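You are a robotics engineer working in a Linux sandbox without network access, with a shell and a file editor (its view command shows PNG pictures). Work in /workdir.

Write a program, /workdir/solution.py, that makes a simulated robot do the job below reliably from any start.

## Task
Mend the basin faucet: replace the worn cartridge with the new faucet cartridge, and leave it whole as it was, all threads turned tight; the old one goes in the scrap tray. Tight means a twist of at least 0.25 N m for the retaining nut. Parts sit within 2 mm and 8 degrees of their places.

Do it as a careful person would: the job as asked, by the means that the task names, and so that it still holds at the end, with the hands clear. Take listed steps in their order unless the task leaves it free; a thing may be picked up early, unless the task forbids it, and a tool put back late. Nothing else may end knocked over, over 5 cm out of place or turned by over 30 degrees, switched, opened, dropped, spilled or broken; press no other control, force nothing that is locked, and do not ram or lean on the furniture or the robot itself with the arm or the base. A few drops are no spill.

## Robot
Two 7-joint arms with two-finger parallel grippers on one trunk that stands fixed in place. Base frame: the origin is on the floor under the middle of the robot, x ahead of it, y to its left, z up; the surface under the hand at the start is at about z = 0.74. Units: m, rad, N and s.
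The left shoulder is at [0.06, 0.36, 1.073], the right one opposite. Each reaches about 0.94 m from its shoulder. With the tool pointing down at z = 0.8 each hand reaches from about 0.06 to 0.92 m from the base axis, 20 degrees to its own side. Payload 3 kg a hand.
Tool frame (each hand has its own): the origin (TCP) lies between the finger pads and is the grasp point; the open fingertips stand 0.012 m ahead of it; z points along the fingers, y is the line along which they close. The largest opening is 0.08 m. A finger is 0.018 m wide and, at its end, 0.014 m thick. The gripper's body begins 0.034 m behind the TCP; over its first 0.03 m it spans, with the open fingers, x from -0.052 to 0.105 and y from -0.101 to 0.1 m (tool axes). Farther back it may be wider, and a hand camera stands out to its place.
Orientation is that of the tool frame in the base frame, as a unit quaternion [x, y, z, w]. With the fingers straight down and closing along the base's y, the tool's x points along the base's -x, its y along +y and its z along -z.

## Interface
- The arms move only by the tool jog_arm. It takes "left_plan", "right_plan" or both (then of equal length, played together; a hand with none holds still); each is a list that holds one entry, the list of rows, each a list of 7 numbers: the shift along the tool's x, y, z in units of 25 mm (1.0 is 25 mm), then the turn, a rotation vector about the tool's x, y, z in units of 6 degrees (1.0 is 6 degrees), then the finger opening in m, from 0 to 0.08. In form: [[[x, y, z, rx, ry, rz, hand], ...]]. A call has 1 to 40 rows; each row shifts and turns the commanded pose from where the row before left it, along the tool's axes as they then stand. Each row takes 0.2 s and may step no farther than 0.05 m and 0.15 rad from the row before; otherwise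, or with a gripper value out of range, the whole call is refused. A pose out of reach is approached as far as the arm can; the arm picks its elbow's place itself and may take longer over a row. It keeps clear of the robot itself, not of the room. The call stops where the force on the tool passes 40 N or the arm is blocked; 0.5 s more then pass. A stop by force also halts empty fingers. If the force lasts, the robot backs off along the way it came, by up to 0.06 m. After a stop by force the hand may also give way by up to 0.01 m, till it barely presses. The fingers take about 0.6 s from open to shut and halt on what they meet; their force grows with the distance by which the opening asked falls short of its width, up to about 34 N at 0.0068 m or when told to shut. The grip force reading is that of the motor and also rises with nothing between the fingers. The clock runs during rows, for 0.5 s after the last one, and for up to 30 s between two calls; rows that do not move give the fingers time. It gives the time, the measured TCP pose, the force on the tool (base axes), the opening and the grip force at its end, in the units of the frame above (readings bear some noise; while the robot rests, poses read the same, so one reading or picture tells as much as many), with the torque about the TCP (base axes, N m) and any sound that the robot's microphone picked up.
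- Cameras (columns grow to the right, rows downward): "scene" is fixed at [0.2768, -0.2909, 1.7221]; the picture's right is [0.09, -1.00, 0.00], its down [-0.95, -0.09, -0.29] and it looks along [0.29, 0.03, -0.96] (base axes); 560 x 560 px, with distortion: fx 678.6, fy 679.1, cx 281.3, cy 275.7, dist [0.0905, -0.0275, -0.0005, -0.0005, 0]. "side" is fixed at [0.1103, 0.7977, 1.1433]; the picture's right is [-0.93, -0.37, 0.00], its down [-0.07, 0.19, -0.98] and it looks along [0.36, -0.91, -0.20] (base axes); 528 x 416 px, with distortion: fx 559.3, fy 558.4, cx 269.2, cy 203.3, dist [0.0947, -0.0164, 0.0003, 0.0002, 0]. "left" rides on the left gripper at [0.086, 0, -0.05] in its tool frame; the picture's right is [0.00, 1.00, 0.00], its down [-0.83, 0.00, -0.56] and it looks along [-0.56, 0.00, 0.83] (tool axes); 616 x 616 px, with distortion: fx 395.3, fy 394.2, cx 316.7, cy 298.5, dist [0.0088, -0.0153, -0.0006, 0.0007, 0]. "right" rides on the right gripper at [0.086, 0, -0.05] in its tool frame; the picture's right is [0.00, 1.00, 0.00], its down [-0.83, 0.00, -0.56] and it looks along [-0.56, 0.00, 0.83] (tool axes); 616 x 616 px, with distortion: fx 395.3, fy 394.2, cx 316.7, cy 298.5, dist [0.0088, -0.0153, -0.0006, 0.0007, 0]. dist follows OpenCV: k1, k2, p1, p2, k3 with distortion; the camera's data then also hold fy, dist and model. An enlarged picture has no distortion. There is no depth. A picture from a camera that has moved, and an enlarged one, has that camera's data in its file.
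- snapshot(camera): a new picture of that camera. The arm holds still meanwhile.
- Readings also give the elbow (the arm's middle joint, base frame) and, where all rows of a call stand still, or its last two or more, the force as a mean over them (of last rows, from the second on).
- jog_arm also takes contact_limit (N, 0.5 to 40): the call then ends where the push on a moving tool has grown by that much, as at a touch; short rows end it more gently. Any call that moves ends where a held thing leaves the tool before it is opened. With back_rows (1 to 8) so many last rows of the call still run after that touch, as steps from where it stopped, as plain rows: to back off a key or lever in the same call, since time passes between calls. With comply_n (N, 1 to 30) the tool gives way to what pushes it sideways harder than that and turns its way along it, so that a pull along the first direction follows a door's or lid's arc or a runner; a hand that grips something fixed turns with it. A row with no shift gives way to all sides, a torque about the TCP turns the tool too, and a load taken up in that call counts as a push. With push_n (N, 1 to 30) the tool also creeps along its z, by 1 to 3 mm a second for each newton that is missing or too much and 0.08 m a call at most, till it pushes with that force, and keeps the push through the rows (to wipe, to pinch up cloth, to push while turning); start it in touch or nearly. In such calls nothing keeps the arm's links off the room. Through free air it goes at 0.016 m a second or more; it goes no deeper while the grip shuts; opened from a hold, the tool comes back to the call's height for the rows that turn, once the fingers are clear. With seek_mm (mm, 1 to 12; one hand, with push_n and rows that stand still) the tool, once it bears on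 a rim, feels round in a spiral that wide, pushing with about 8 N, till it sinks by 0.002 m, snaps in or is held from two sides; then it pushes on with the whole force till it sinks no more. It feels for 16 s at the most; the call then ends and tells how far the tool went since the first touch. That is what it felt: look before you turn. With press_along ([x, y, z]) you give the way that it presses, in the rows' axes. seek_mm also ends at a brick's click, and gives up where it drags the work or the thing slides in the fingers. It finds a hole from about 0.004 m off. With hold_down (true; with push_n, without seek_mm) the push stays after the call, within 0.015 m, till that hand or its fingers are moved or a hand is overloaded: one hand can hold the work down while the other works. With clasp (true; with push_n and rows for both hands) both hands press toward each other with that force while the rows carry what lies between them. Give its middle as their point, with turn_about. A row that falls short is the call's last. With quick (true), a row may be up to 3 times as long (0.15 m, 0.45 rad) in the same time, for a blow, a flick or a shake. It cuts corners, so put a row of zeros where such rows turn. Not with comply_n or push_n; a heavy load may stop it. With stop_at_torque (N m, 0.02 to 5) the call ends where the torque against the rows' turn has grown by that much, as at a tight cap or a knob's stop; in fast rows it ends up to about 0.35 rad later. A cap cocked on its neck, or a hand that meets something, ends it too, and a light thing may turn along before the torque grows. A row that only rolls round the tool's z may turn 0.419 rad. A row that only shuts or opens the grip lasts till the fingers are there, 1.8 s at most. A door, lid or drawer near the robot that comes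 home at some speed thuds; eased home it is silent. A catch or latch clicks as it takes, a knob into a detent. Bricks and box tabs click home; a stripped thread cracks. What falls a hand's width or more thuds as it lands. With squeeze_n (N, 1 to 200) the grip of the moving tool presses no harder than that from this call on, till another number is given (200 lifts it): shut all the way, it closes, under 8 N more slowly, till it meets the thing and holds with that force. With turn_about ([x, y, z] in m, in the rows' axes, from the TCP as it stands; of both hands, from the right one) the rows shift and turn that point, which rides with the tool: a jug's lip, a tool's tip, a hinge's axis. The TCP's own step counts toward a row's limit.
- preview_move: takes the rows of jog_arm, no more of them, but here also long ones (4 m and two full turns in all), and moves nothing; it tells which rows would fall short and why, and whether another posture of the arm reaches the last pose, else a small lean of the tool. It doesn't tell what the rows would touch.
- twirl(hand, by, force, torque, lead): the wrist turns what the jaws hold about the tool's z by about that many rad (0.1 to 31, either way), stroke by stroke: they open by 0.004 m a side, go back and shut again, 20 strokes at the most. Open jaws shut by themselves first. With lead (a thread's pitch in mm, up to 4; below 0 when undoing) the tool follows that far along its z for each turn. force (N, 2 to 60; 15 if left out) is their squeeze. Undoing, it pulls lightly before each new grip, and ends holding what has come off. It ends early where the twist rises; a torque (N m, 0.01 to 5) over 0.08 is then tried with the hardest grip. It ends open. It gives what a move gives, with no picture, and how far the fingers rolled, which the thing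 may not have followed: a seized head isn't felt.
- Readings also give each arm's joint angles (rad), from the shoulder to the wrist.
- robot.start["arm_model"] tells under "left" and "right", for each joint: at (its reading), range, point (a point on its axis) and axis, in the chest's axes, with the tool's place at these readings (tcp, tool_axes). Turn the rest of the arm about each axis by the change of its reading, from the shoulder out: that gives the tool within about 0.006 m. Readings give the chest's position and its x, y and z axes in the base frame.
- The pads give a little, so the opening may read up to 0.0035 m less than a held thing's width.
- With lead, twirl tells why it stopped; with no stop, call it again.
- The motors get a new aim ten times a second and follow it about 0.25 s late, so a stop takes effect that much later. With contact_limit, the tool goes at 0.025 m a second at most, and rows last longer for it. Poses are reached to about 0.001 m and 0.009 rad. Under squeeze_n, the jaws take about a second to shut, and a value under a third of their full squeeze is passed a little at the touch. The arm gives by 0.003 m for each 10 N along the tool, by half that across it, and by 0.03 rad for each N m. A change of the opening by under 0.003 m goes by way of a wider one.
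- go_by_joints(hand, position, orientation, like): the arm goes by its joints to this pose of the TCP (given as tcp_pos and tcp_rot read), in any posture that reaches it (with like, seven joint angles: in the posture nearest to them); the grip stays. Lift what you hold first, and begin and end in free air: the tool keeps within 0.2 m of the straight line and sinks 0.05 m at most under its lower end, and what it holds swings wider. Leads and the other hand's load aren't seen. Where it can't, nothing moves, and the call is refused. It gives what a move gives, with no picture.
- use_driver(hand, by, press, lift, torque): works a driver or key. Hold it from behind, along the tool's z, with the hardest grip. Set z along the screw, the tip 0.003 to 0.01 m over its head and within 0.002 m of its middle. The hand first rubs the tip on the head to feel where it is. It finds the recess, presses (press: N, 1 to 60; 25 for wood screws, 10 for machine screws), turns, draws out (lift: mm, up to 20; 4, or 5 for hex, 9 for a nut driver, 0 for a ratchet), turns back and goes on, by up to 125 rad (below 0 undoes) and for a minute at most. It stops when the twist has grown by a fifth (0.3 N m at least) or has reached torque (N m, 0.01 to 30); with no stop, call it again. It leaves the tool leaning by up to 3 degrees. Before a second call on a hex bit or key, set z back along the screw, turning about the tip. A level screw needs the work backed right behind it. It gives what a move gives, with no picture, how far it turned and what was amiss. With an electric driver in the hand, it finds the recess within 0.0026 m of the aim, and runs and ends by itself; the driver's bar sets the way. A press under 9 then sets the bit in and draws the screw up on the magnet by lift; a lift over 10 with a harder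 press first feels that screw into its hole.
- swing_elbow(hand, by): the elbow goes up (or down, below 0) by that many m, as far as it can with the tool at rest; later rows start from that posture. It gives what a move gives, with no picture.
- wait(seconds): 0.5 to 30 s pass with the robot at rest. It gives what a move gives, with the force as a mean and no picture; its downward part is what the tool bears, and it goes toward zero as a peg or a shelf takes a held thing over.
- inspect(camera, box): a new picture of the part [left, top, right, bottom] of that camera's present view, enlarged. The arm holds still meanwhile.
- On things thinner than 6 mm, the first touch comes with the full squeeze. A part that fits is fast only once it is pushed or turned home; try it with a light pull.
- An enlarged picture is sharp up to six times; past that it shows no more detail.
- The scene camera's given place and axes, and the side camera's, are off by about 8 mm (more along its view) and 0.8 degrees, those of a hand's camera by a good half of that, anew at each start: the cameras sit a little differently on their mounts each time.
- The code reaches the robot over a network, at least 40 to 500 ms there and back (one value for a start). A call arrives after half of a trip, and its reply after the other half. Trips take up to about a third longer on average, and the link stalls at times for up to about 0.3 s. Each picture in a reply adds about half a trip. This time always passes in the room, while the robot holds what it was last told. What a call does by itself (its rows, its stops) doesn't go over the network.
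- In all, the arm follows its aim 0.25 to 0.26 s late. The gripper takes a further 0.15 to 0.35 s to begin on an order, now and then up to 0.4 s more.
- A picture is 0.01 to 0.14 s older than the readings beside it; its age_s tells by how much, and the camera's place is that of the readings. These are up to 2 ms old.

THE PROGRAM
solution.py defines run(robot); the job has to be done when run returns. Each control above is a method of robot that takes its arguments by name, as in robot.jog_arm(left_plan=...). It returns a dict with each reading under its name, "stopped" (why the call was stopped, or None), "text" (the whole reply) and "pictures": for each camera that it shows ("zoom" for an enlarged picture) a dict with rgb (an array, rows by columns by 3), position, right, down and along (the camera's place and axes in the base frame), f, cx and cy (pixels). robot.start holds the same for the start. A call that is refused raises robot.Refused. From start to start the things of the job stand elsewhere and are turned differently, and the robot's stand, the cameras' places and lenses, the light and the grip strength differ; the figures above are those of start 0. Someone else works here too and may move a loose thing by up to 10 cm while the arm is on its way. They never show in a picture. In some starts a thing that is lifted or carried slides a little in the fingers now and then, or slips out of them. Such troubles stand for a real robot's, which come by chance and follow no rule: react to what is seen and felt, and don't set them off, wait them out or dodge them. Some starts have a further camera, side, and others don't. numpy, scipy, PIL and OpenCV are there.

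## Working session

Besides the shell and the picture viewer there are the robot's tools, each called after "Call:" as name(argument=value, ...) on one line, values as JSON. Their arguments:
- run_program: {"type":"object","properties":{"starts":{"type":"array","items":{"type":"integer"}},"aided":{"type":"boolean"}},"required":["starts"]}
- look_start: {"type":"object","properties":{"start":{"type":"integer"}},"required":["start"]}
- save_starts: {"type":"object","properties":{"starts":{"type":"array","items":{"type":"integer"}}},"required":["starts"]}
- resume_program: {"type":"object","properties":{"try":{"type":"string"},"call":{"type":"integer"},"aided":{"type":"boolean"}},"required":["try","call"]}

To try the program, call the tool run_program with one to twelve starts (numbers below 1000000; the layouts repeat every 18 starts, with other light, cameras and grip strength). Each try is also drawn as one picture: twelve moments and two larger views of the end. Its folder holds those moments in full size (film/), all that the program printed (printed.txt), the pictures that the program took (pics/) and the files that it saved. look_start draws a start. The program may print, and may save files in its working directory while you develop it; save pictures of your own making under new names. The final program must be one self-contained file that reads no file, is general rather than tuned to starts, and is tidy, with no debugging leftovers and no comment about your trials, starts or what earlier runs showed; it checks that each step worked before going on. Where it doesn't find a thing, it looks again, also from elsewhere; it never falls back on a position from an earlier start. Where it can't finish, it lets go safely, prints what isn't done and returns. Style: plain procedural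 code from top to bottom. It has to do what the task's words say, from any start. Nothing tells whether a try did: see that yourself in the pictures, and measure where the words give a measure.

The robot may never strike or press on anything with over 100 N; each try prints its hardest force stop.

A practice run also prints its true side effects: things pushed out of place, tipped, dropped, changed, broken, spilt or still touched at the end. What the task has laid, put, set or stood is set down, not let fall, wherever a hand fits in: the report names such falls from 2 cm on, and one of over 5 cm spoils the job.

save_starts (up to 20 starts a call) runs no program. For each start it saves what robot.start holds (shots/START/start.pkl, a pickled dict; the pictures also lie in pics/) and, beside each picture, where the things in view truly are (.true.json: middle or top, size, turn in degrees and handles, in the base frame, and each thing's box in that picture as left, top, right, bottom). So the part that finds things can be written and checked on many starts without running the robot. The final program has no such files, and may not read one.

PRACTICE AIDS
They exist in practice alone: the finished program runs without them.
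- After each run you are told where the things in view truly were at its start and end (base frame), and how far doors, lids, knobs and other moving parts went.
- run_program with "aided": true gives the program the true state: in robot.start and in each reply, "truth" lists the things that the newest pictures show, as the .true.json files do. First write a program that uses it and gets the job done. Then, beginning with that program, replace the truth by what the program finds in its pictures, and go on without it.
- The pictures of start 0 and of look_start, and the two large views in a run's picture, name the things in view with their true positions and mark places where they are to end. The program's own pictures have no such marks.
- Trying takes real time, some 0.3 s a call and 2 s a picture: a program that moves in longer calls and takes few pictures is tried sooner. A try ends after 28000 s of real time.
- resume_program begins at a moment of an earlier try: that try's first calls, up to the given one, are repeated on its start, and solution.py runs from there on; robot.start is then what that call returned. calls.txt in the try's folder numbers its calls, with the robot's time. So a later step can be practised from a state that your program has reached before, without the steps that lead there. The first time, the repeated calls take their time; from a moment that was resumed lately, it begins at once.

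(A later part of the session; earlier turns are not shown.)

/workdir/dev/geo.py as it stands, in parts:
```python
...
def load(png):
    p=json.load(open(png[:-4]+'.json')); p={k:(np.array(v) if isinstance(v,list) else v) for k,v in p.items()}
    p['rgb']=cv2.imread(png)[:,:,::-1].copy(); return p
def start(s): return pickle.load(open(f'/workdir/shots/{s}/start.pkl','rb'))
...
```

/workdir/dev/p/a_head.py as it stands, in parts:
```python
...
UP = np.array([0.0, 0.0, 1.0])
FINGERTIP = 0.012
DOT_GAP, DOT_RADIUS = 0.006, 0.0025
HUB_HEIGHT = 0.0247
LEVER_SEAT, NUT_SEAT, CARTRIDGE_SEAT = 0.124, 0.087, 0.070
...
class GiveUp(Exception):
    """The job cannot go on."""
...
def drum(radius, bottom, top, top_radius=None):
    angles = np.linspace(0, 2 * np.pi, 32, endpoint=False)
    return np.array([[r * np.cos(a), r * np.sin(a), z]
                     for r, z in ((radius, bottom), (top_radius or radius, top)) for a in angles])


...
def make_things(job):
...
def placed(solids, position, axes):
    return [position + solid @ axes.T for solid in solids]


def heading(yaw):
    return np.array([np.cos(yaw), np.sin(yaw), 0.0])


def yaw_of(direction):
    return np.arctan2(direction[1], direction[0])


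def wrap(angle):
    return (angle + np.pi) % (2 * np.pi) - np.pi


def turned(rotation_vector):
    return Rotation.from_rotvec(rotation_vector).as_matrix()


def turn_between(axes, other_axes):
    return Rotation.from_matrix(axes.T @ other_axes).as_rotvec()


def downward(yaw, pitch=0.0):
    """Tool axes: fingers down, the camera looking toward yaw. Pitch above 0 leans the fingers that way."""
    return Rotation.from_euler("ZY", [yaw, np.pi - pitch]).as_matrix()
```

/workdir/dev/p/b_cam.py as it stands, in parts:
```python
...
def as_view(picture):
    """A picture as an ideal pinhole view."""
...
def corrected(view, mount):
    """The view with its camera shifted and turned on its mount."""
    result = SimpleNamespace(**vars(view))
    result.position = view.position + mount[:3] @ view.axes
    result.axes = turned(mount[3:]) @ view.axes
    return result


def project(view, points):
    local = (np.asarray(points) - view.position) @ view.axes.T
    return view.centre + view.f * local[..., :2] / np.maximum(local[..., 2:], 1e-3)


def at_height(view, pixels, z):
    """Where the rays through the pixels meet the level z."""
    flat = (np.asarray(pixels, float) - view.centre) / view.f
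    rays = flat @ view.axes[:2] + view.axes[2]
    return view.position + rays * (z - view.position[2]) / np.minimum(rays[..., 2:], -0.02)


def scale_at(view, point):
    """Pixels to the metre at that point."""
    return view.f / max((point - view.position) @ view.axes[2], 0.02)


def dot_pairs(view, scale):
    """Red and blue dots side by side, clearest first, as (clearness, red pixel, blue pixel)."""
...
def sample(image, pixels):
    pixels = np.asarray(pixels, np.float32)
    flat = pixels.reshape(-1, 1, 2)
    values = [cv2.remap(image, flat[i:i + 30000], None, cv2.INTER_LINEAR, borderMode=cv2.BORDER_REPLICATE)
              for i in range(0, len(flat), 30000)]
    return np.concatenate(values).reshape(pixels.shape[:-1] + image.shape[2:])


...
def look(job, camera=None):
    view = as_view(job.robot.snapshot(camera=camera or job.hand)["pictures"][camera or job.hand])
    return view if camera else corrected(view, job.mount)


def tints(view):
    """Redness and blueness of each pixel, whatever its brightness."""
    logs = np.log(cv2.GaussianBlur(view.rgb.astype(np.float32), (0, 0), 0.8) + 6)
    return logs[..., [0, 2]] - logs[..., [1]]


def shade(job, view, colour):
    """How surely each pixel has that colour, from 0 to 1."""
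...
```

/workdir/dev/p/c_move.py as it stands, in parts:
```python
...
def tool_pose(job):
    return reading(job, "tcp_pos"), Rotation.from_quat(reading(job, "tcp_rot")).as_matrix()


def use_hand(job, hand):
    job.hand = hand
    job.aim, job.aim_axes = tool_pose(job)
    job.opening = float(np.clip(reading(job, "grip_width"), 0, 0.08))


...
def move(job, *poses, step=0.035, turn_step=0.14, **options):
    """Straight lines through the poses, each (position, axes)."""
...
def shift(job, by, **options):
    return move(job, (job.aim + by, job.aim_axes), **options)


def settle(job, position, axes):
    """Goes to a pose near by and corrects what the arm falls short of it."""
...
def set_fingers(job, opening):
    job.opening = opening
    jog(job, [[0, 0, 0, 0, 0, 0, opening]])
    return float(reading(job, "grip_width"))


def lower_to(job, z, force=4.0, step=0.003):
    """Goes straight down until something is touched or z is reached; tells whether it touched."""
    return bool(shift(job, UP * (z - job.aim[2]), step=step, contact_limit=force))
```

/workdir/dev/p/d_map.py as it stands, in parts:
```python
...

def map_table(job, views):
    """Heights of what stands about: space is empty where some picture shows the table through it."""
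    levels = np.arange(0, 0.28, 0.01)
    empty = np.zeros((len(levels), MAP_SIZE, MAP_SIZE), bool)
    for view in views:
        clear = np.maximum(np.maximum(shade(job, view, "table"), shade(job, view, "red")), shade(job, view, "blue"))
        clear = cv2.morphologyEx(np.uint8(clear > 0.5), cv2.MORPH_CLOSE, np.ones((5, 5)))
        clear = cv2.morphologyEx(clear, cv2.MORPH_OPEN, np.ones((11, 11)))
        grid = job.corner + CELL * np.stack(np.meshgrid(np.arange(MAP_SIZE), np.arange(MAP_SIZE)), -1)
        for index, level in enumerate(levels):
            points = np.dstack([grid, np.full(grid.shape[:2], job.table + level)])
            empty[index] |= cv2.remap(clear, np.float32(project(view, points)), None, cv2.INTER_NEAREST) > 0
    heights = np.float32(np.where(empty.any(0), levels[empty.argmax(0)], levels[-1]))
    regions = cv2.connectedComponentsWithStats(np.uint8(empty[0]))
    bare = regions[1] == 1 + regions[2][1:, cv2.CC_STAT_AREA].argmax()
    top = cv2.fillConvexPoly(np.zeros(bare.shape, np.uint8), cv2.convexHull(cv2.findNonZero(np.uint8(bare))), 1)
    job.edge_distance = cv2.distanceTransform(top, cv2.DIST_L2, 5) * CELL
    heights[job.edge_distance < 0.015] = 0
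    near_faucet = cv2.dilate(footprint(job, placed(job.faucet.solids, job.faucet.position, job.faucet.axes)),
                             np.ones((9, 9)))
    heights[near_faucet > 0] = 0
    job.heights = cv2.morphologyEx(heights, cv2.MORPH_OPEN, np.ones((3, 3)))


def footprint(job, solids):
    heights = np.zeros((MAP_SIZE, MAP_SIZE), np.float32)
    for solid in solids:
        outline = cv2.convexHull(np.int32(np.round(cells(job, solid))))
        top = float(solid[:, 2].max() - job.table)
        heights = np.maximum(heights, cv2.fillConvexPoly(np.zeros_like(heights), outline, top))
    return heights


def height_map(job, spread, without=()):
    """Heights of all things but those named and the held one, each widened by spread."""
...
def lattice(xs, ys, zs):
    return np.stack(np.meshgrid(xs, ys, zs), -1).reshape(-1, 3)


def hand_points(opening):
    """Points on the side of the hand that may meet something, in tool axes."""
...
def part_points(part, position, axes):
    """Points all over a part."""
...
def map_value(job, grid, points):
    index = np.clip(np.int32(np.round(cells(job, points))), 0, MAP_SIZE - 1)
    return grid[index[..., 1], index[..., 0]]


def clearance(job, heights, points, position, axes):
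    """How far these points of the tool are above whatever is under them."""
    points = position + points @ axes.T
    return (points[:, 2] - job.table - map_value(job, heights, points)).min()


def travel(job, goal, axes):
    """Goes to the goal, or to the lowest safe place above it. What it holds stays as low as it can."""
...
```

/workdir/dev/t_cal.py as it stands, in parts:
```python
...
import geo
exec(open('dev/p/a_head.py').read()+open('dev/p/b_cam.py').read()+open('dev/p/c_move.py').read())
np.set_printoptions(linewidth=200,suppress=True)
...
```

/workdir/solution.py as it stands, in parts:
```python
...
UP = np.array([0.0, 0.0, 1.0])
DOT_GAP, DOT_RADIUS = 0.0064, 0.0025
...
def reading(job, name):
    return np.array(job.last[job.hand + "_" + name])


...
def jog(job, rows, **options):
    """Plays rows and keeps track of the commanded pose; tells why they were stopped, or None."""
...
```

View /workdir/pics/m.png

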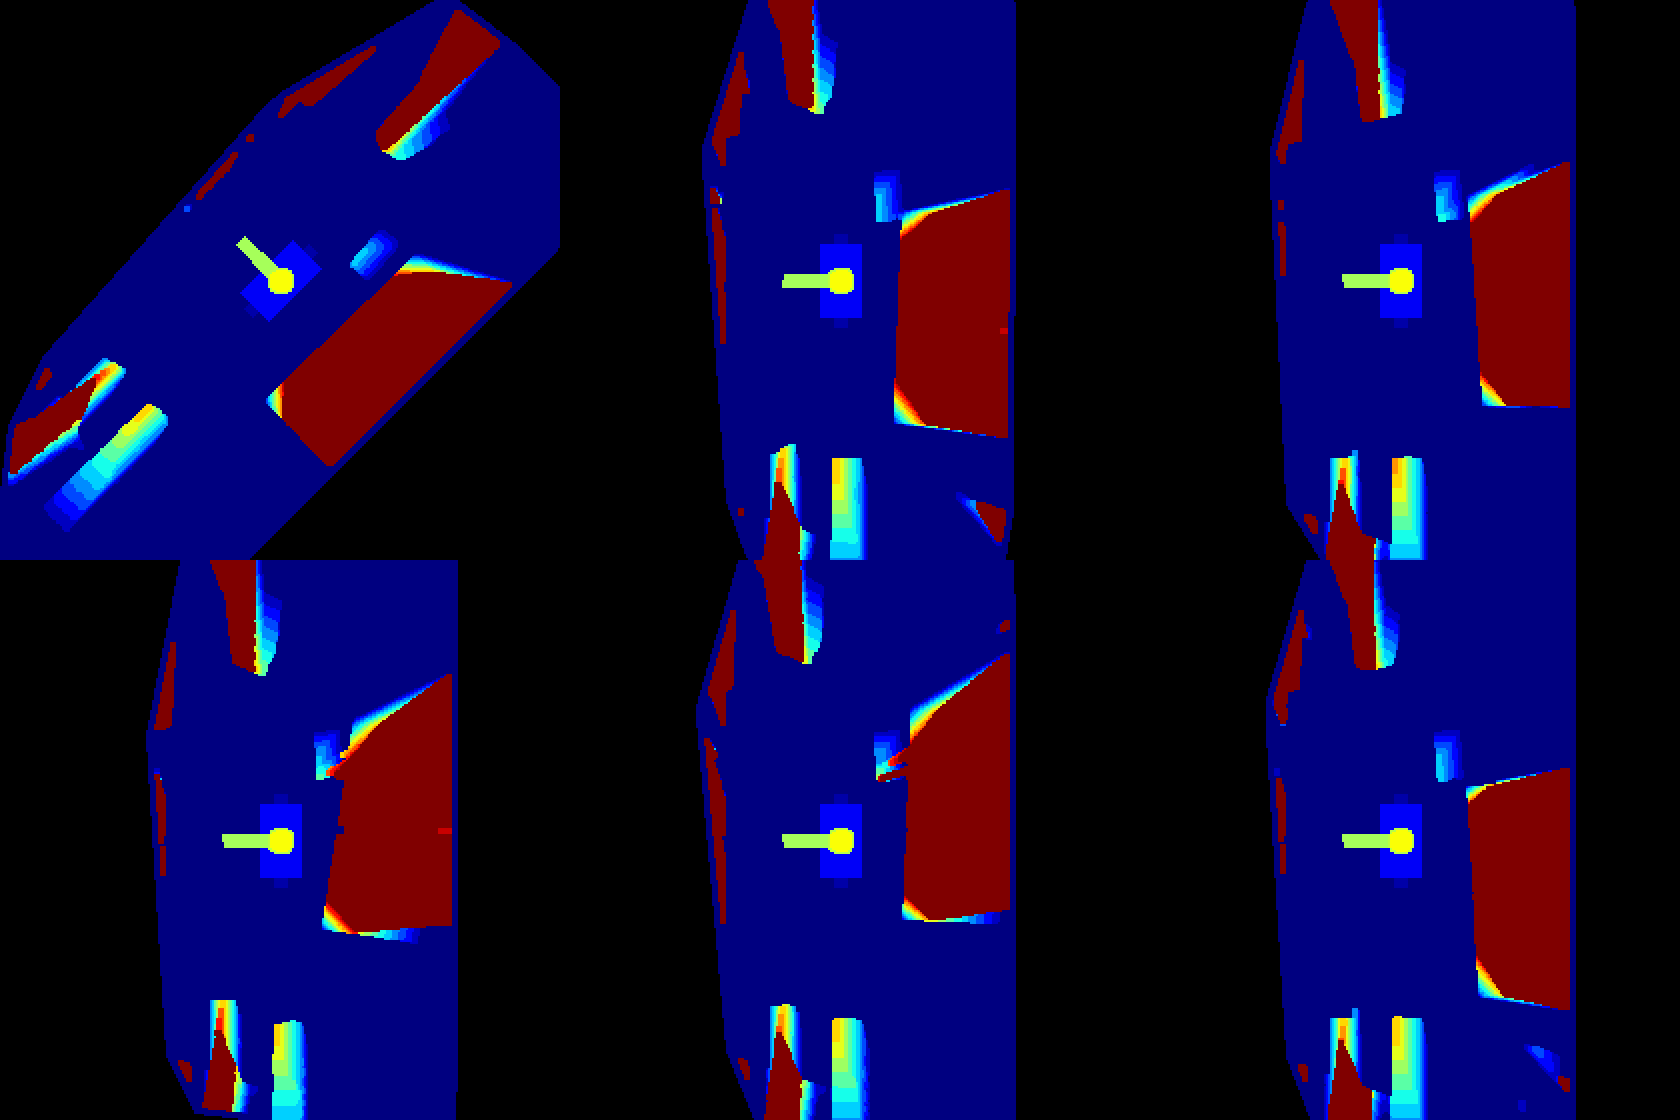

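```bash
cd /workdir; python3 - <<'E'
s=open('dev/p/d_map.py').read()
a=s.index('def map_table'); b=s.index('def footprint')
s=s[:a]+'''def map_table(job, views):
    """Heights of what stands about: space is empty where some picture shows the table through it."""
    levels = np.arange(0, 0.28, 0.01)
    grid = job.corner + CELL * np.stack(np.meshgrid(np.arange(MAP_SIZE), np.arange(MAP_SIZE)), -1)
    empty = np.zeros((len(levels), MAP_SIZE, MAP_SIZE), bool)
    bare = np.zeros((MAP_SIZE, MAP_SIZE), np.uint8)
    for view in views:
        table = shade(job, view, "table") > 0.5
        clear = table | (shade(job, view, "red") > 0.5) | (shade(job, view, "blue") > 0.5)
        masks = cv2.morphologyEx(np.uint8(np.dstack([table, clear])), cv2.MORPH_CLOSE, np.ones((5, 5)))
        masks = cv2.morphologyEx(masks, cv2.MORPH_OPEN, np.ones((11, 11)))
        for index, level in enumerate(levels):
            points = np.dstack([grid, np.full(bare.shape, job.table + level)])
            seen = cv2.remap(masks, np.float32(project(view, points)), None, cv2.INTER_NEAREST)
            empty[index] |= seen[..., 1] > 0
            if index == 0:
                bare |= seen[..., 0]
    _, labels, stats, _ = cv2.connectedComponentsWithStats(cv2.morphologyEx(bare, cv2.MORPH_OPEN, np.ones((5, 5))))
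    bare = np.uint8(labels == 1 + stats[1:, cv2.CC_STAT_AREA].argmax())
    top = cv2.fillConvexPoly(np.zeros_like(bare), cv2.convexHull(cv2.findNonZero(bare)), 1)
    job.edge_distance = cv2.distanceTransform(top, cv2.DIST_L2, 5) * CELL
    heights = np.float32(np.where(empty.any(0), levels[empty.argmax(0)], levels[-1]))
    depth = cv2.distanceTransform(np.uint8(heights > 0), cv2.DIST_L2, 5) * CELL
    heights = np.minimum(heights, np.maximum(0.1, 2 * depth))
    faucet = footprint(job, placed(job.faucet.solids, job.faucet.position, job.faucet.axes))
    heights[(job.edge_distance < 0.02) | (cv2.dilate(faucet, np.ones((9, 9))) > 0)] = 0
    job.heights = cv2.morphologyEx(heights, cv2.MORPH_OPEN, np.ones((3, 3)))


'''+s[b:]
open('dev/p/d_map.py','w').write(s)
E
cat > dev/p/e_faucet.py <<'E'


# ---------------------------------------------------------------- the faucet

def shoulder(job, hand):
    joint = job.robot.start["arm_model"][hand]["joints"][1]
    return np.array(job.last["chest position"]) + np.array(joint["point"]) @ np.array(job.last["chest axes"])


def draw_back(job, hand):
    """Takes a hand up and back toward its shoulder."""
    use_hand(job, hand)
    home = shoulder(job, hand)
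    high = np.r_[job.aim[:2], max(job.aim[2], home[2] + 0.08)]
    move(job, (high, job.aim_axes), (home * [1, 1, 0] + 0.33 * heading(yaw_of(high - home)) + high * UP, job.aim_axes))


def spot_lever(job, camera, picture):
    """The middle and yaw of the red and blue dots on the lever, checked in an enlarged picture; or None."""
    level = job.table + LEVER_SEAT + HUB_HEIGHT
    view = as_view(picture)
    for _, red, blue in dot_pairs(view, scale_at(view, at_height(view, view.centre, level)))[:4]:
        guess = at_height(view, (red + blue) / 2, level)
        half = max(45, 0.04 * scale_at(view, guess))
        u, v = np.clip((red + blue) / 2, half, np.array(view.rgb.shape[1::-1]) - half)
        reply = job.robot.inspect(camera=camera, box=[int(u - half), int(v - half), int(u + half), int(v + half)])
        close = as_view(reply["pictures"]["zoom"])
        for _, red, blue in dot_pairs(close, scale_at(close, guess))[:1]:
            red, blue = at_height(close, [red, blue], level)
            if abs(np.linalg.norm(red - blue) / DOT_GAP - 1) < 0.2:
                return (red + blue) / 2, yaw_of(red - blue) - np.pi / 2
    return None


def find_faucet(job):
    found = spot_lever(job, "scene", job.robot.start["pictures"]["scene"])
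    if not found:
        for hand in ("left", "right"):
            draw_back(job, hand)
        found = spot_lever(job, "scene", job.robot.snapshot(camera="scene")["pictures"]["scene"])
    for hand, inward in (("left", -1), ("right", 1)):
        for reach, bearing in ((0.36, 0), (0.52, 0), (0.42, 0.5 * inward)):
            if not found:
                use_hand(job, hand)
                place = shoulder(job, hand) * [1, 1, 0] + reach * heading(bearing) + UP * (job.table + 0.36)
                move(job, (place, downward(bearing)))
                found = spot_lever(job, hand, job.robot.snapshot(camera=hand)["pictures"][hand])
                draw_back(job, hand)
    if not found:
        raise GiveUp("the faucet was not found")
    job.top, job.yaw = found
    hand, idle = sorted(("left", "right"), key=lambda side: np.linalg.norm(shoulder(job, side) - job.top))
    draw_back(job, idle)
    use_hand(job, hand)
    job.neutral = yaw_of(job.top - shoulder(job, hand))
    job.outward = heading(job.neutral + (np.pi / 2 if hand == "left" else -np.pi / 2))


def fit_camera(job, sights, height_doubt):
    """Solves for the camera's error on its mount and the lever's dots, from pictures of them from several sides."""
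    def misfit(x):
        dots = x[6:9] + np.outer([0.5, -0.5], heading(x[9] + np.pi / 2)) * DOT_GAP
        errors = [(project(corrected(view, x[:6]), dots) - pixels) / scale_at(view, job.top) / 0.0001
                  for view, pixels in sights]
        return np.r_[np.ravel(errors), x[:3] / 0.005, x[3:6] / 0.008, (x[8] - job.top[2]) / height_doubt]

    x = least_squares(misfit, np.r_[job.mount, job.top, job.yaw], x_scale=0.001, loss="soft_l1", f_scale=2).x
    job.mount, job.top, job.yaw = x[:6], x[6:9], x[9]


def measure_faucet(job):
    """Looks at the lever from several sides and touches it. Gives the pictures."""
    views, sights = [], []
    job.opening = 0.08
    move(job, (np.r_[(job.top - 0.03 * heading(job.yaw))[:2], max(job.aim[2], job.top[2] + 0.15)], downward(job.yaw)))
    for ahead, height, turn in ((-0.01, 0.11, 0), (0, 0.08, -1.1), (0, 0.05, -1.1), (-0.03, 0.05, 0),
                                (0, 0.05, 1.1), (0, 0.08, 1.1)):
        if move(job, (job.top + ahead * heading(job.yaw) + height * UP, downward(job.yaw + turn))):
            raise GiveUp("the arm was stopped over the faucet")
        view = as_view(job.robot.snapshot(camera=job.hand)["pictures"][job.hand])
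        views.append(view)
        scale = scale_at(view, job.top)
        for _, red, blue in dot_pairs(view, scale):
            if np.linalg.norm(red - project(corrected(view, job.mount), job.top)) < 0.04 * scale:
                sights.append((view, np.array([red, blue])))
                fit_camera(job, sights, 0.01)
                break
    if len(sights) < 4:
        raise GiveUp("the lever's dots were not seen from near")
    job.opening = 0
    move(job, (job.top + 0.035 * UP, downward(job.yaw)))
    if not lower_to(job, job.top[2] - 0.012, force=3, step=0.002):
        raise GiveUp("the lever was not felt")
    job.top[2] = tool_pose(job)[0][2] - FINGERTIP
    shift(job, 0.04 * UP)
    fit_camera(job, sights, 0.0001)
    job.table = job.top[2] - LEVER_SEAT - HUB_HEIGHT
    job.corner = job.top[:2] - CELL * MAP_SIZE / 2
    job.faucet.position, job.faucet.axes = np.r_[job.top[:2], job.table], turned(UP * (job.yaw + np.pi))
    for part in (job.lever, job.nut, job.old):
        seat(job, part)
    return [corrected(view, job.mount) for view in views]


def seat(job, part):
    part.position, part.axes = job.faucet.position + UP * part.seat, job.faucet.axes


def survey(job):
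    """Pictures of the table in front of the faucet and beside it."""
    views = []
    job.opening = 0.08
    for inward in (-0.02, 0.2):
        side = heading(job.yaw + np.pi / 2) * np.sign(heading(job.yaw + np.pi / 2) @ -job.outward)
        place = job.faucet.position - 0.15 * heading(job.yaw) + inward * side + 0.28 * UP
        if move(job, (np.r_[job.aim[:2], place[2]], job.aim_axes), (place, downward(job.yaw))):
            raise GiveUp("the arm was stopped over the table")
        views.append(look(job))
    return views


def learn_table_colour(job, views):
    values = []
    around = job.faucet.position + lattice(np.linspace(0.05, 0.2, 20), np.linspace(-0.2, 0.2, 40), [0]) @ job.faucet.axes.T
    for view in views:
        pixels = project(view, around)
        values.append(sample(tints(view), pixels[in_picture(view, pixels)]))
    job.table_tint = np.median(np.vstack(values), axis=0)
E
cat >> dev/p/b_cam.py <<'E'


def in_picture(view, pixels):
    return ((pixels > 2) & (pixels < np.array(view.rgb.shape[1::-1]) - 3)).all(-1)
E
python3 - <<'E'
import sys; sys.path.insert(0,'dev'); import geo
s=geo.start(1); print([k for k in s]); print(s['arm_model']['left'].keys() if isinstance(s['arm_model']['left'],dict) else s['arm_model']['left']); print(str(s['arm_model']['left'])[:1100])
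import pickle
print([k for k in pickle.load(open('runs/009_start1/cal.pkl','rb'))[1][0]])
E
```

```text
['stopped', 'text', 'time_s', 'left_tcp_pos', 'left_tcp_rot', 'left_ft_force', 'left_torque', 'left_grip_width', 'left_grip_force', 'left_joint angles', 'left_elbow', 'right_tcp_pos', 'right_tcp_rot', 'right_ft_force', 'right_torque', 'right_grip_width', 'right_grip_force', 'right_joint angles', 'right_elbow', 'chest position', 'chest axes', 'pictures', 'arm_model']
dict_keys(['at', 'range', 'point', 'axis', 'slides', 'tcp', 'tool_axes'])
{'at': [0.03072, -0.66567, -0.01326, 2.68309, -0.00908, 1.12399, 0.02409], 'range': [[-2.86234, 2.86234], [-1.72788, 1.72788], [-2.86234, 2.86234], [0.10472, 3.03687], [-2.86234, 2.86234], [-0.57596, 3.12414], [-3.64774, 2.07694]], 'point': [[0.06, 0.36, 0.0], [0.06, 0.36, 0.0], [-0.1351, 0.366, 0.2485], [-0.0702, 0.3651, 0.2995], [0.3117, 0.3566, 0.208], [0.3117, 0.3566, 0.208], [0.3997, 0.3545, 0.101]], 'axis': [[0.0, 0.0, -1.0], [0.0306, 0.9995, 0.0], [0.6173, -0.0189, -0.7865], [0.0202, 0.9998, -0.0082], [-0.9016, 0.0218, 0.4321], [0.0241, 0.9997, 0.0], [0.0, 0.0, 1.0]], 'slides': [False, False, False, False, False, False, False], 'tcp': [0.3997, 0.3545, 0.001], 'tool_axes': [[-1.0, 0.0, 0.0], [0.0, 1.0, 0.0], [0.0, 0.0, -1.0]]}
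['stopped', 'text', 'taken', 'truth', 'pictures']
```

```bash
cd /workdir; python3 - <<'E'
s=open('dev/p/e_faucet.py').read()
a=s.index('def shoulder'); b=s.index('def draw_back')
s=s[:a]+'''def shoulder(job, hand):
    start = job.robot.start
    return start["chest position"] + np.array(start["arm_model"][hand]["point"][1]) @ start["chest axes"]


'''+s[b:]
s=s.replace('''        if move(job, (job.top + ahead * heading(job.yaw) + height * UP, downward(job.yaw + turn))):''','''        yaw = job.neutral + np.clip(wrap(job.yaw - job.neutral) + turn, -WRIST_RANGE, WRIST_RANGE)
        if move(job, (job.top + ahead * heading(job.yaw) + height * UP, downward(yaw))):''')
open('dev/p/e_faucet.py','w').write(s)
s=open('dev/p/a_head.py').read()
s=s.replace("FINGERTIP = 0.012\n","FINGERTIP = 0.012\nWRIST_RANGE = 1.9\n")
open('dev/p/a_head.py','w').write(s)
E
cat > dev/p/g_handle.py <<'E'


# ---------------------------------------------------------------- taking and setting down

def wrist_yaws(job, step=np.radians(10)):
    return job.neutral + np.arange(-WRIST_RANGE, WRIST_RANGE + 1e-6, step)


def within_wrist(job, yaw):
    return abs(wrap(yaw - job.neutral)) <= WRIST_RANGE


def front_yaw(part):
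    """The hand's yaw that has the camera over the part's front."""
    return yaw_of(-part.axes[:, 0])


def close_on(job, part, width):
    """Shuts the fingers; tells whether they hold the part."""
    found = set_fingers(job, 0)
    if not width - 0.004 < found < width + 0.002:
        set_fingers(job, part.opening)
        return False
    position, axes = tool_pose(job)
    job.held, job.held_width = part, found
    job.in_hand = axes.T @ (part.position - position), axes.T @ part.axes
    return True


def release(job, opening):
    part, job.held = job.held, None
    position, axes = tool_pose(job)
    part.position, part.axes = position + axes @ job.in_hand[0], axes @ job.in_hand[1]
    set_fingers(job, opening)


def grip_upright(job, part, yaw):
    """Comes down on a part that stands where it is thought to be, and grips it."""
    point, axes = part.position + UP * part.hold, downward(yaw)
    job.opening = part.opening
    travel(job, point + 0.03 * UP, axes)
    settle(job, point + 0.03 * UP, axes)
    if lower_to(job, point[2], force=5, step=0.005):
        shift(job, 0.03 * UP)
        return False
    return close_on(job, part, part.width)


def parking_place(job, part):
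    """The best free place for a part and the hand around it, as (position, yaw of the hand)."""
    heights = height_map(job, 0.016, without=[part])
    scrap = footprint(job, placed([drum(0.045, 0, 0.075)], job.tray.position, np.eye(3)))
    heights = np.maximum(heights, scrap)
    body = part_points(part, -UP * part.hold, np.eye(3)) * [1, -1, -1]
    points = np.vstack([hand_points(part.opening), body])
    spots = job.faucet.position + lattice(*[np.arange(-0.3, 0.301, 0.01)] * 2, [0])
    spots = spots[(map_value(job, heights, spots) == 0) & (map_value(job, job.edge_distance, spots) > 0.045)]
    offsets = spots - job.faucet.position
    costs = (np.linalg.norm(offsets, axis=1) + 5 * np.maximum(offsets @ job.outward - 0.09, 0)
             + 2 * np.maximum(0.08 - map_value(job, job.edge_distance, spots), 0)
             + 5 * np.maximum(offsets @ heading(job.yaw) + 0.03, 0))
    best = np.inf, None, None
    for yaw in wrist_yaws(job):
        world = spots[:, None] + UP * part.hold + points @ downward(yaw).T
        free = (world[..., 2] - job.table - map_value(job, heights, world) > -0.001).all(1)
        free &= (map_value(job, job.edge_distance, world[:, -len(body):]) > 0.01).all(1)
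        total = np.where(free, costs + 0.02 * (yaw - job.neutral) ** 2, np.inf)
        if total.min() < best[0]:
            best = total.min(), spots[total.argmin()], yaw
    if best[1] is None:
        raise GiveUp("no room was found for the " + part.name)
    return best[1:]


def set_down(job, position, yaw):
    """Stands the held part with its foot at the position, and takes the hand up from it."""
    part, axes = job.held, downward(yaw)
    goal = position - axes @ job.in_hand[0]
    travel(job, goal + 0.012 * UP, axes)
    if job.aim[2] > goal[2] + 0.02:
        shift(job, UP * (goal[2] + 0.015 - job.aim[2]), step=0.005, contact_limit=5)
    if not lower_to(job, goal[2] - 0.006):
        raise GiveUp("the " + part.name + " found nothing to stand on")
    release(job, part.opening)
    shift(job, 0.04 * UP, step=0.015)
E
cat > dev/x_aided1.py <<'E'


def truth_pose(job, part):
    r = job.robot.snapshot(camera=job.hand)
    name = {"lever": "faucet lever", "nut": "retaining nut", "new cartridge": "faucet cartridge"}.get(part.name, part.name)
    for cam in (None, "scene"):
        if cam:
            r = job.robot.snapshot(camera=cam)
        for t in r["truth"]:
            if t["name"] == name and "centre" in t:
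                axes = turned(UP * np.radians(t["yaw"] - 90))
                off = {"faucet lever": [0.031, 0, 0.0157], "retaining nut": [0, 0, 0.012], "scrap tray": [0, 0, 0.0175]}.get(name, [0.0015, 0, 0.033])
                if name == "scrap tray":
                    axes = turned(UP * np.radians(t["yaw"]))
                return np.array(t["centre"]) - axes @ off, axes, t["tilt"]
    raise GiveUp("no truth of " + name)


def locate(job, part):
    part.position, part.axes, tilt = truth_pose(job, part)
    if tilt > 5:
        raise GiveUp(part.name + " is tipped: %s" % tilt)


def say_hand(job, tag):
    p, a, tilt = truth_pose(job, job.held)
    position, axes = tool_pose(job)
    now = axes.T @ (p - position), axes.T @ a
    LOG("HAND", tag, job.held.name, "off", ((now[0] - job.in_hand[0]) * 1000).round(1), "yaw %.1f" % np.degrees(turn_between(job.in_hand[1], now[1])[2]), "tilt", tilt)
    return now, tilt


def fetch(job, part):
    for _ in range(4):
        locate(job, part)
        options = []
        heights = height_map(job, 0.004, without=[part])
        for k in ((0, 1, -1) if part is job.new else (0,)):
            for yaw in (wrist_yaws(job) if part is job.nut else [front_yaw(part) + k * np.pi / 2]):
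                room = clearance(job, heights, hand_points(part.opening), part.position + UP * part.hold, downward(yaw))
                ok = within_wrist(job, yaw) and within_wrist(job, job.yaw + k * np.pi / 2)
                options.append((ok * 10 + 100 * min(room, 0.003) - 0.01 * abs(wrap(yaw - job.neutral)) - 0.01 * abs(k), yaw, k, room, ok))
        _, yaw, k, room, ok = max(options)
        LOG("grasp", part.name, round(np.degrees(yaw)), k, room, ok)
        if not ok or room < -0.002:
            raise GiveUp("no grasp")
        job.opening = part.opening
        travel(job, part.position + UP * (part.hold + 0.065), downward(yaw))
        before = part.position
        locate(job, part)
        if np.linalg.norm(before - part.position) > 0.004:
            LOG("MOVED", part.name, before, part.position)
            continue
        if grip_upright(job, part, yaw):
            say_hand(job, "gripped")
            return k
        LOG("MISSED", part.name)
    raise GiveUp("not gripped")


def hover(job, part, yaw):
    axes = downward(yaw)
    goal = job.faucet.position + UP * (part.seat + part.hold + 0.01)
    shift(job, 0.015 * UP, step=0.005)
    travel(job, goal, axes)
    now, tilt = say_hand(job, "hover")
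    job.in_hand = now
    if part is not job.nut:
        axes = job.faucet.axes @ now[1].T
    goal = job.faucet.position - axes @ now[0]
    settle(job, np.r_[goal[:2], job.aim[2]], axes)
    return goal[2] + part.seat


def roll(job, angle, step, **options):
    return move(job, (job.aim, turned(UP * angle) @ job.aim_axes), turn_step=step, **options)


def park(job, part):
    position, yaw = parking_place(job, part)
    LOG("park", part.name, ((position - job.faucet.position) @ job.faucet.axes).round(3), round(np.degrees(yaw)))
    goal = position - downward(yaw) @ job.in_hand[0]
    travel(job, goal + 0.012 * UP, downward(yaw))
    say_hand(job, "parking")
    set_down(job, position, yaw)


def steps(job):
    find_faucet(job)
    views = measure_faucet(job)
    LOG("top", job.top.round(4), np.degrees(job.yaw).round(2), job.mount.round(4))
    views += survey(job)
    learn_table_colour(job, views[-2:])
    map_table(job, views)
    locate(job, job.tray); locate(job, job.new)
    assert grip_upright(job, job.lever, job.yaw)
    say_hand(job, "on faucet")
    shift(job, 0.02 * UP, step=0.004)
    park(job, job.lever)

    half = np.radians(50)
    assert grip_upright(job, job.nut, job.yaw - half)
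    for stroke in range(20):
        roll(job, 2 * half, 0.2)
        if stroke >= 8:
            z = job.aim[2]
            if not shift(job, 0.008 * UP, step=0.002, contact_limit=6):
                break
        job.held = None
        set_fingers(job, 0.066)
        move(job, (job.faucet.position + UP * (NUT_SEAT + 0.018 + 0.0004 * (stroke + 1)), downward(job.yaw - half)), turn_step=0.3)
        job.nut.position = job.faucet.position + UP * (NUT_SEAT + 0.0004 * (stroke + 1))
        assert close_on(job, job.nut, 0.054)
    LOG("strokes", stroke + 1)
    shift(job, UP * 0.045, step=0.006)
    say_hand(job, "off")
    park(job, job.nut)

    assert grip_upright(job, job.old, job.yaw)
    shift(job, 0.032 * UP, step=0.005)
    say_hand(job, "off")
    locate(job, job.tray)
    position = job.tray.position + 0.004 * UP
    travel(job, position + UP * 0.1, downward(job.yaw))
    say_hand(job, "tray")
    before = job.tray.position
    locate(job, job.tray)
    LOG("tray moved", (job.tray.position - before).round(3))
    set_down(job, job.tray.position + 0.004 * UP, job.yaw)

    k = fetch(job, job.new)
    z = hover(job, job.new, job.yaw + k * np.pi / 2)
    LOG("cart", lower_to(job, z - 0.004, 6), round(tool_pose(job)[0][2] - z, 4))
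    release(job, 0.03); shift(job, 0.03 * UP, step=0.015); seat(job, job.new)

    fetch(job, job.nut)
    z = hover(job, job.nut, job.yaw + half)
    LOG("nut", lower_to(job, z - 0.004, 4), round(tool_pose(job)[0][2] - z, 4))
    for stroke in range(20):
        start = yaw_of(-job.aim_axes[:, 0])
        stopped = roll(job, -2 * half, 0.08, stop_at_torque=0.2, **({"push_n": 5} if stroke < 2 else {}))
        LOG("stroke", stroke, round(np.degrees(start - yaw_of(-tool_pose(job)[1][:, 0]))), reading(job, "torque"), reading(job, "ft_force"), tool_pose(job)[0][2], stopped)
        if stopped:
            for _ in range(25):
                roll(job, -0.01, 0.01)
                LOG("   ", np.degrees(yaw_of(-tool_pose(job)[1][:, 0])).round(1), reading(job, "torque"), reading(job, "ft_force"))
                if abs(reading(job, "torque")[2]) > 0.55:
                    break
            else:
                stopped = None
        job.held = None
        set_fingers(job, 0.066)
        if stopped:
            break
        move(job, (job.faucet.position + UP * (NUT_SEAT + 0.018 + max(0, 0.004 - 0.0004 * (stroke + 1))), downward(job.yaw + half)), turn_step=0.3)
        seat(job, job.nut)
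        assert close_on(job, job.nut, 0.054)
    shift(job, 0.05 * UP, step=0.015); seat(job, job.nut)

    fetch(job, job.lever)
    z = hover(job, job.lever, job.yaw)
    LOG("lever", lower_to(job, z - 0.004, 4), round(tool_pose(job)[0][2] - z, 4))
    jog(job, [[0, 0, 0, 0, 0, 0, 0]] * 8, push_n=15)
    LOG("pushed", round(tool_pose(job)[0][2] - z, 4), job.last["text"].split("\n")[-3:])
    release(job, 0.066); shift(job, 0.08 * UP, step=0.015)
    look(job)


def run(robot):
    job = SimpleNamespace(robot=robot, last=robot.start, mount=np.zeros(6), table=0.74, held=None)
    make_things(job)
    JOB.append(job)
    try:
        steps(job)
    except (GiveUp, Slipped, AssertionError) as why:
        import traceback
        LOG("ENDED", repr(why), [(f.name, f.lineno) for f in traceback.extract_tb(why.__traceback__)])
        job.held = None
        job.opening = 0.08
        look(job)
        shift(job, UP * (job.table + 0.25 - job.aim[2]))
        survey(job)
E
cat > dev/z_dev.py <<'E'


import pickle as _pickle, re as _re
JOB, _CALLS, _LINES = [], [], []
np.set_printoptions(linewidth=200, suppress=True)


def LOG(*a):
    _LINES.append("%6.1f #%d " % (_Proxy.t, len(_CALLS)) + " ".join(str(x) for x in a))


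class _Proxy:
    t = 0

    def __init__(self, robot):
        self._r, self.start, self.Refused = robot, robot.start, robot.Refused

    def __getattr__(self, name):
        def call(**kw):
            r = getattr(self._r, name)(**kw)
            rec = dict(r)
            if rec.get("pictures"):
                rec["pictures"] = {c: {**p, "rgb": cv2.imencode(".png", p["rgb"])[1]} for c, p in r["pictures"].items()}
            job = JOB[0] if JOB else None
            state = None
            if job is not None and rec.get("pictures"):
                state = dict(held=job.held and job.held.name, in_hand=getattr(job, "in_hand", None), hand=getattr(job, "hand", None),
                             last={k: v for k, v in job.last.items() if k != "pictures"},
                             things={t.name: (t.position, t.axes) for t in (job.faucet, job.tray, *job.parts)})
            _CALLS.append((name, kw, rec, state))
            _Proxy.t = r.get("time_s", _Proxy.t)
            odd = [l for l in r["text"].split("\n") if _re.search("heard|sound|click|thud|crack|short", l, _re.I)]
            if odd:
                LOG("TEXT", odd)
            return r
        return call


_run = run


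def run(robot):
    try:
        _run(_Proxy(robot))
    except Exception:
        import traceback
        LOG(traceback.format_exc())
        print("CRASH")
    LOG("END")
    open("log.txt", "w").write("\n".join(_LINES) + "\n")
    _pickle.dump((_CALLS, {k: v for k, v in vars(JOB[0]).items() if k not in ("robot", "last")}), open("calls.pkl", "wb"))
E
cat dev/p/[a-y]_*.py dev/x_aided1.py dev/z_dev.py > solution.py; python3 -m pyflakes solution.py 2>/dev/null || python3 -c "import solution"
```

```text
(no output)
```

Call:
run_program(starts=[2], aided=true)

```text
start 2: the program ran to its end; ended at 199 s after 98 calls; force stops 0; side effects: none; picture: runs/010_start2/film.png
truly, at the start (base frame, m): faucet cartridge middle [0.463, -0.182, 0.773], turned -138.0 degrees; retaining nut middle [0.64, -0.32, 0.839], turned -90.0 degrees; faucet lever middle [0.609, -0.32, 0.88], turned -90.0 degrees; worn cartridge middle [0.638, -0.32, 0.843], turned -90.0 degrees; scrap tray top [0.675, -0.13, 0.744], turned -87.0 degrees; number zero tile middle [0.525, 0.017, 0.789], turned -90.0 degrees; number three tile middle [0.525, 0.058, 0.789], turned -90.0 degrees; number nine tile middle [0.525, 0.099, 0.789], turned -90.0 degrees; number one tile middle [0.525, 0.14, 0.789], turned -90.0 degrees; oak number board middle [0.65, 0.14, 0.757], turned -90.0 degrees; number six tile middle [0.525, 0.181, 0.789], turned -90.0 degrees; scrap tray middle [0.675, -0.13, 0.757], turned -87.0 degrees; tile holder middle [0.525, 0.14, 0.754], turned -90.0 degrees; number zero tile middle [0.525, 0.222, 0.789], turned -90.0 degrees; measuring jug middle [0.22, -0.773, 1.02], turned 180.0 degrees
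truly, at the end (base frame, m): faucet cartridge middle [0.463, -0.182, 0.773], turned -138.0 degrees; retaining nut middle [0.575, -0.456, 0.752], turned -121.0 degrees; faucet lever middle [0.503, -0.445, 0.756], turned -35.0 degrees; worn cartridge middle [0.638, -0.32, 0.843], turned -90.0 degrees; scrap tray top [0.675, -0.13, 0.744], turned -87.0 degrees; number zero tile middle [0.525, 0.017, 0.789], turned -90.0 degrees; number three tile middle [0.525, 0.058, 0.789], turned -90.0 degrees; number nine tile middle [0.525, 0.099, 0.789], turned -90.0 degrees; scrap tray middle [0.675, -0.13, 0.757], turned -87.0 degrees; number one tile middle [0.525, 0.14, 0.789], turned -90.0 degrees; tile holder middle [0.525, 0.14, 0.754], turned -90.0 degrees; number six tile middle [0.525, 0.181, 0.789], turned -90.0 degrees; oak number board middle [0.65, 0.14, 0.757], turned -90.0 degrees; number zero tile middle [0.525, 0.222, 0.789], turned -90.0 degrees; number eight tile middle [0.525, 0.263, 0.789], turned -90.0 degrees
```

```bash
cd /workdir; cat runs/010_start2/log.txt
```

```text
  32.0 #18 top [ 0.64   -0.32    0.8886] -0.02 [ 0.0015  0.0004  0.0004 -0.0056 -0.0012 -0.0025]
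  52.5 #30 HAND on faucet lever off [ 0.   0.  -0.4] yaw 0.0 tilt 0
  54.9 #31 TEXT ['heard: pop']
  54.9 #31 park lever [0.12 0.1  0.  ] 55
  67.3 #34 HAND parking lever off [ 0.4 -0.1 -0.6] yaw -0.0 tilt 0
 176.6 #89 strokes 11
 178.9 #91 HAND off nut off [ 0.4 -0.1  0.3] yaw -76.7 tilt 0
 178.9 #91 park nut [0.06 0.14 0.  ] -5
 190.0 #92 ENDED GiveUp('the arm was stopped on its way: stopped in row 37 (right hand): the arm was blocked (forearm on something outside); the commanded pose is now the measured one') [('run', 801), ('steps', 744), ('park', 710), ('travel', 413)]
 198.9 #98 END
```

```bash
cd /workdir; cat > dev/calls.py <<'E'
import pickle,sys,numpy as np
from scipy.spatial.transform import Rotation
np.set_printoptions(linewidth=220,suppress=True)
C,J=pickle.load(open(sys.argv[1]+'/calls.pkl','rb')); h=J['hand']
a,b=(int(sys.argv[2]),int(sys.argv[3])) if len(sys.argv)>2 else (0,len(C))
for i,(n,kw,r,st) in enumerate(C):
    if not a<=i+1<=b: continue
    if h+'_tcp_pos' not in r: print(i+1,n,kw.get('camera')); continue
    R=Rotation.from_quat(r[h+'_tcp_rot']).as_matrix()
    o={k:v for k,v in kw.items() if 'plan' not in k}; nrows=len(kw.get(h+'_plan',[[]])[0])
    print(i+1,'%.1f'%r['time_s'],nrows,np.array(r[h+'_tcp_pos']),'y%.1f'%np.degrees(np.arctan2(-R[1,0],-R[0,0])),'t%.0f'%np.degrees(np.arccos(min(1,-R[2,2]))),'F',np.array(r[h+'_ft_force']),'T',np.array(r[h+'_torque']),'w',r[h+'_grip_width'],'E',np.array(r[h+'_elbow']).round(2),*([np.array(r[h+'_joint angles']).round(2)] if len(sys.argv)>4 else []),o or '',(r['stopped'] or '')[:70])
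E
python3 dev/calls.py runs/010_start2 19 47 | cut -c1-190;  python3 dev/calls.py runs/010_start2 80 93 j
```

```text
19 35.3 12 [ 0.4893 -0.3392  1.0188] y-0.3 t0 F [-0.1  1.2 -0.9] T [0.01 0.   0.  ] w 0.08 E [ 0.05 -0.35  1.4 ]  
20 snapshot right
21 38.5 10 [ 0.4892 -0.1187  1.0195] y-0.3 t0 F [-0.8  0.2 -0.1] T [ 0.02 -0.02  0.04] w 0.08 E [ 0.1  -0.32  1.4 ]  
22 snapshot right
23 snapshot right
24 snapshot right
25 45.9 17 [ 0.6397 -0.3191  0.9123] y-0.3 t0 F [0.1 0.6 0.9] T [-0.02 -0.02 -0.02] w 0.0661 E [ 0.24 -0.36  1.35]  
26 46.9 1 [ 0.6399 -0.3192  0.9079] y-0.3 t0 F [ 0.2 -0.1 -0.1] T [-0.02  0.   -0.01] w 0.0661 E [ 0.24 -0.36  1.34]  
27 48.0 1 [ 0.6401 -0.3202  0.9079] y0.2 t0 F [0.2 0.6 0.1] T [ 0.02 -0.02 -0.01] w 0.0661 E [ 0.24 -0.36  1.34]  
28 50.2 7 [ 0.64   -0.3201  0.8779] y0.2 t0 F [ 0.   0.2 -0.1] T [ 0.01 -0.04  0.  ] w 0.0661 E [ 0.25 -0.36  1.34] {'contact_limit': 5} 
29 52.5 1 [ 0.6401 -0.3201  0.8778] y0.2 t0 F [-0.3 -0.5  0.7] T [-0.01  0.03  0.02] w 0.0415 E [ 0.25 -0.36  1.34]  
30 snapshot right
31 54.9 6 [ 0.6398 -0.3202  0.8979] y0.2 t0 F [ 0.4  0.5 -1.3] T [-0.02 -0.04  0.  ] w 0.0415 E [ 0.24 -0.36  1.35]  
32 66.2 40 [ 0.5271 -0.414   0.7683] y52.4 t0 F [ 0.1  0.9 -1.1] T [ 0.   -0.03  0.01] w 0.0415 E [ 0.26 -0.42  1.33]  
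33 67.3 2 [ 0.521  -0.4192  0.7656] y55.3 t0 F [ 0.   0.5 -1. ] T [ 0.01  0.01 -0.03] w 0.0415 E [ 0.26 -0.42  1.32]  
34 snapshot right
35 69.2 3 [ 0.5211 -0.4193  0.7656] y55.3 t0 F [-0.6 -0.3 -1. ] T [ 0.   -0.04 -0.03] w 0.0415 E [ 0.26 -0.42  1.32]  
36 71.2 7 [ 0.5206 -0.4197  0.7534] y55.3 t0 F [ 0.3 -0.7 -0.9] T [ 0.05 -0.03  0.01] w 0.0415 E [ 0.27 -0.42  1.32] {'contact_limit': 4.0} stopped in row 6 (right hand): the force on the to
37 72.5 1 [ 0.5206 -0.4196  0.7534] y55.3 t0 F [-0.7  0.5  0.3] T [-0.01  0.05 -0.03] w 0.0655 E [ 0.27 -0.42  1.32]  
38 74.3 5 [ 0.5205 -0.4193  0.7939] y55.3 t0 F [-0.2 -0.7 -0.3] T [ 0.01 -0.01 -0.01] w 0.0655 E [ 0.24 -0.42  1.34]  
39 80.4 26 [ 0.6406 -0.3196  0.8743] y-50.1 t0 F [-0.8  0.  -1.2] T [-0.01 -0.04  0.02] w 0.0756 E [ 0.26 -0.37  1.33]  
40 81.4 1 [ 0.6407 -0.3197  0.8745] y-50.1 t0 F [0.4 1.  0.2] T [-0.02  0.   -0.02] w 0.0756 E [ 0.26 -0.37  1.33]  
41 82.4 1 [ 0.6407 -0.3197  0.8745] y-50.1 t0 F [-0.5  0.6  0. ] T [-0.02  0.04  0.02] w 0.0756 E [ 0.26 -0.37  1.33]  
42 83.4 1 [ 0.6389 -0.3204  0.8752] y-50.1 t0 F [ 0.2  0.4 -0.4] T [ 0.01  0.01 -0.04] w 0.0756 E [ 0.26 -0.37  1.33]  
43 84.3 1 [ 0.6401 -0.3195  0.8744] y-50.1 t0 F [-0.8  0.6 -0.8] T [-0.02 -0.02 -0.02] w 0.0756 E [ 0.26 -0.37  1.33]  
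44 86.5 7 [ 0.6402 -0.3202  0.8441] y-50.1 t0 F [-0.3  0.1 -0.4] T [-0.02  0.03  0.02] w 0.0756 E [ 0.27 -0.37  1.32] {'contact_limit': 5} 
45 88.6 1 [ 0.6401 -0.3202  0.8442] y-50.1 t0 F [ 1.  -0.6  0.7] T [-0.21  0.54 -0.06] w 0.053 E [ 0.27 -0.37  1.32]  
46 91.3 9 [ 0.6401 -0.3198  0.8446] y49.9 t0 F [ 0.5  0.8 -0.4] T [ 0.03  0.21 -0.06] w 0.0529 E [ 0.27 -0.42  1.31]  
47 92.6 1 [ 0.6402 -0.3199  0.8448] y49.9 t1 F [ 0.2 -0.1 -0.4] T [ 0.02  0.03 -0.01] w 0.0662 E [ 0.28 -0.42  1.31]  
80 158.7 1 [ 0.6405 -0.3191  0.8501] y49.4 t0 F [0.3 0.3 0. ] T [-0.03  0.01  0.01] w 0.0665 E [ 0.27 -0.4   1.32] [-0.37  0.48  0.44  2.09 -0.34  0.64 -0.56]  
81 160.6 6 [ 0.6404 -0.3193  0.8481] y-51.1 t0 F [ 0.  -0.9  0.3] T [-0.02 -0.02  0.02] w 0.0665 E [ 0.27 -0.36  1.33] [-0.04  0.44  0.11  2.11 -0.08  0.6   1.01]  
82 162.5 1 [ 0.64   -0.32    0.8478] y-50.6 t0 F [ 0.2  0.6 -0.1] T [-0.01 -0.02  0.  ] w 0.0536 E [ 0.27 -0.36  1.32] [-0.04  0.44  0.11  2.1  -0.07  0.61  1.  ]  
83 165.1 9 [ 0.64   -0.3202  0.8483] y49.5 t0 F [-2.7 -2.5 -0.2] T [-0.01 -0.01 -0.06] w 0.0536 E [ 0.27 -0.4   1.32] [-0.36  0.48  0.43  2.09 -0.34  0.64 -0.57]  
84 166.4 5 [ 0.64   -0.3202  0.8483] y50.1 t0 F [-0.6 -1.3  0.6] T [-0.05  0.02  0.02] w 0.0536 E [ 0.27 -0.4   1.32] [-0.36  0.48  0.43  2.09 -0.34  0.64 -0.58] {'contact_limit': 6} stopped in row 3 (right hand): the force on the tool changed by as muc
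85 168.3 1 [ 0.6405 -0.3193  0.8484] y49.4 t0 F [ 0.1  0.1 -0.2] T [-0.01 -0.01  0.04] w 0.0658 E [ 0.27 -0.4   1.32] [-0.36  0.48  0.43  2.09 -0.33  0.64 -0.56]  
86 170.3 6 [ 0.6408 -0.3202  0.8503] y-50.9 t1 F [0.2 0.3 0.4] T [0.   0.04 0.  ] w 0.0658 E [ 0.27 -0.36  1.32] [-0.04  0.43  0.1   2.11 -0.06  0.6   1.  ]  
87 172.2 1 [ 0.6402 -0.3201  0.8494] y-50.6 t0 F [-2.4 -1.9  0.8] T [ 0.02 -0.04 -0.01] w 0.0535 E [ 0.27 -0.36  1.32] [-0.04  0.44  0.1   2.11 -0.06  0.6   0.99]  
88 174.8 9 [ 0.6403 -0.3194  0.8498] y49.5 t0 F [-0.1 -0.7  2.2] T [0.05 0.05 0.06] w 0.0535 E [ 0.27 -0.4   1.32] [-0.36  0.48  0.42  2.09 -0.32  0.64 -0.58]  
89 176.6 5 [ 0.6405 -0.3194  0.8575] y49.3 t0 F [-0.6 -0.5 -2.4] T [ 0.   -0.03  0.02] w 0.0535 E [ 0.27 -0.4   1.32] [-0.36  0.46  0.43  2.1  -0.31  0.65 -0.58] {'contact_limit': 6} 
90 178.9 8 [ 0.6401 -0.3195  0.9018] y49.2 t0 F [ 0.6  0.2 -2.4] T [ 0.01  0.03 -0.02] w 0.0535 E [ 0.24 -0.4   1.34] [-0.39  0.37  0.47  2.1  -0.24  0.73 -0.62]  
91 snapshot right
92 190.0 38 [ 0.5802 -0.457   0.8056] y-4.9 t0 F [ 0.  -0.8 -2.3] T [0.03 0.04 0.  ] w 0.0535 E [ 0.26 -0.42  1.33] [-0.34  0.43  0.14  2.29 -0.13  0.43 -0.01]  stopped in row 37 (right hand): the arm was blocked (forearm on someth
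93 snapshot right
```

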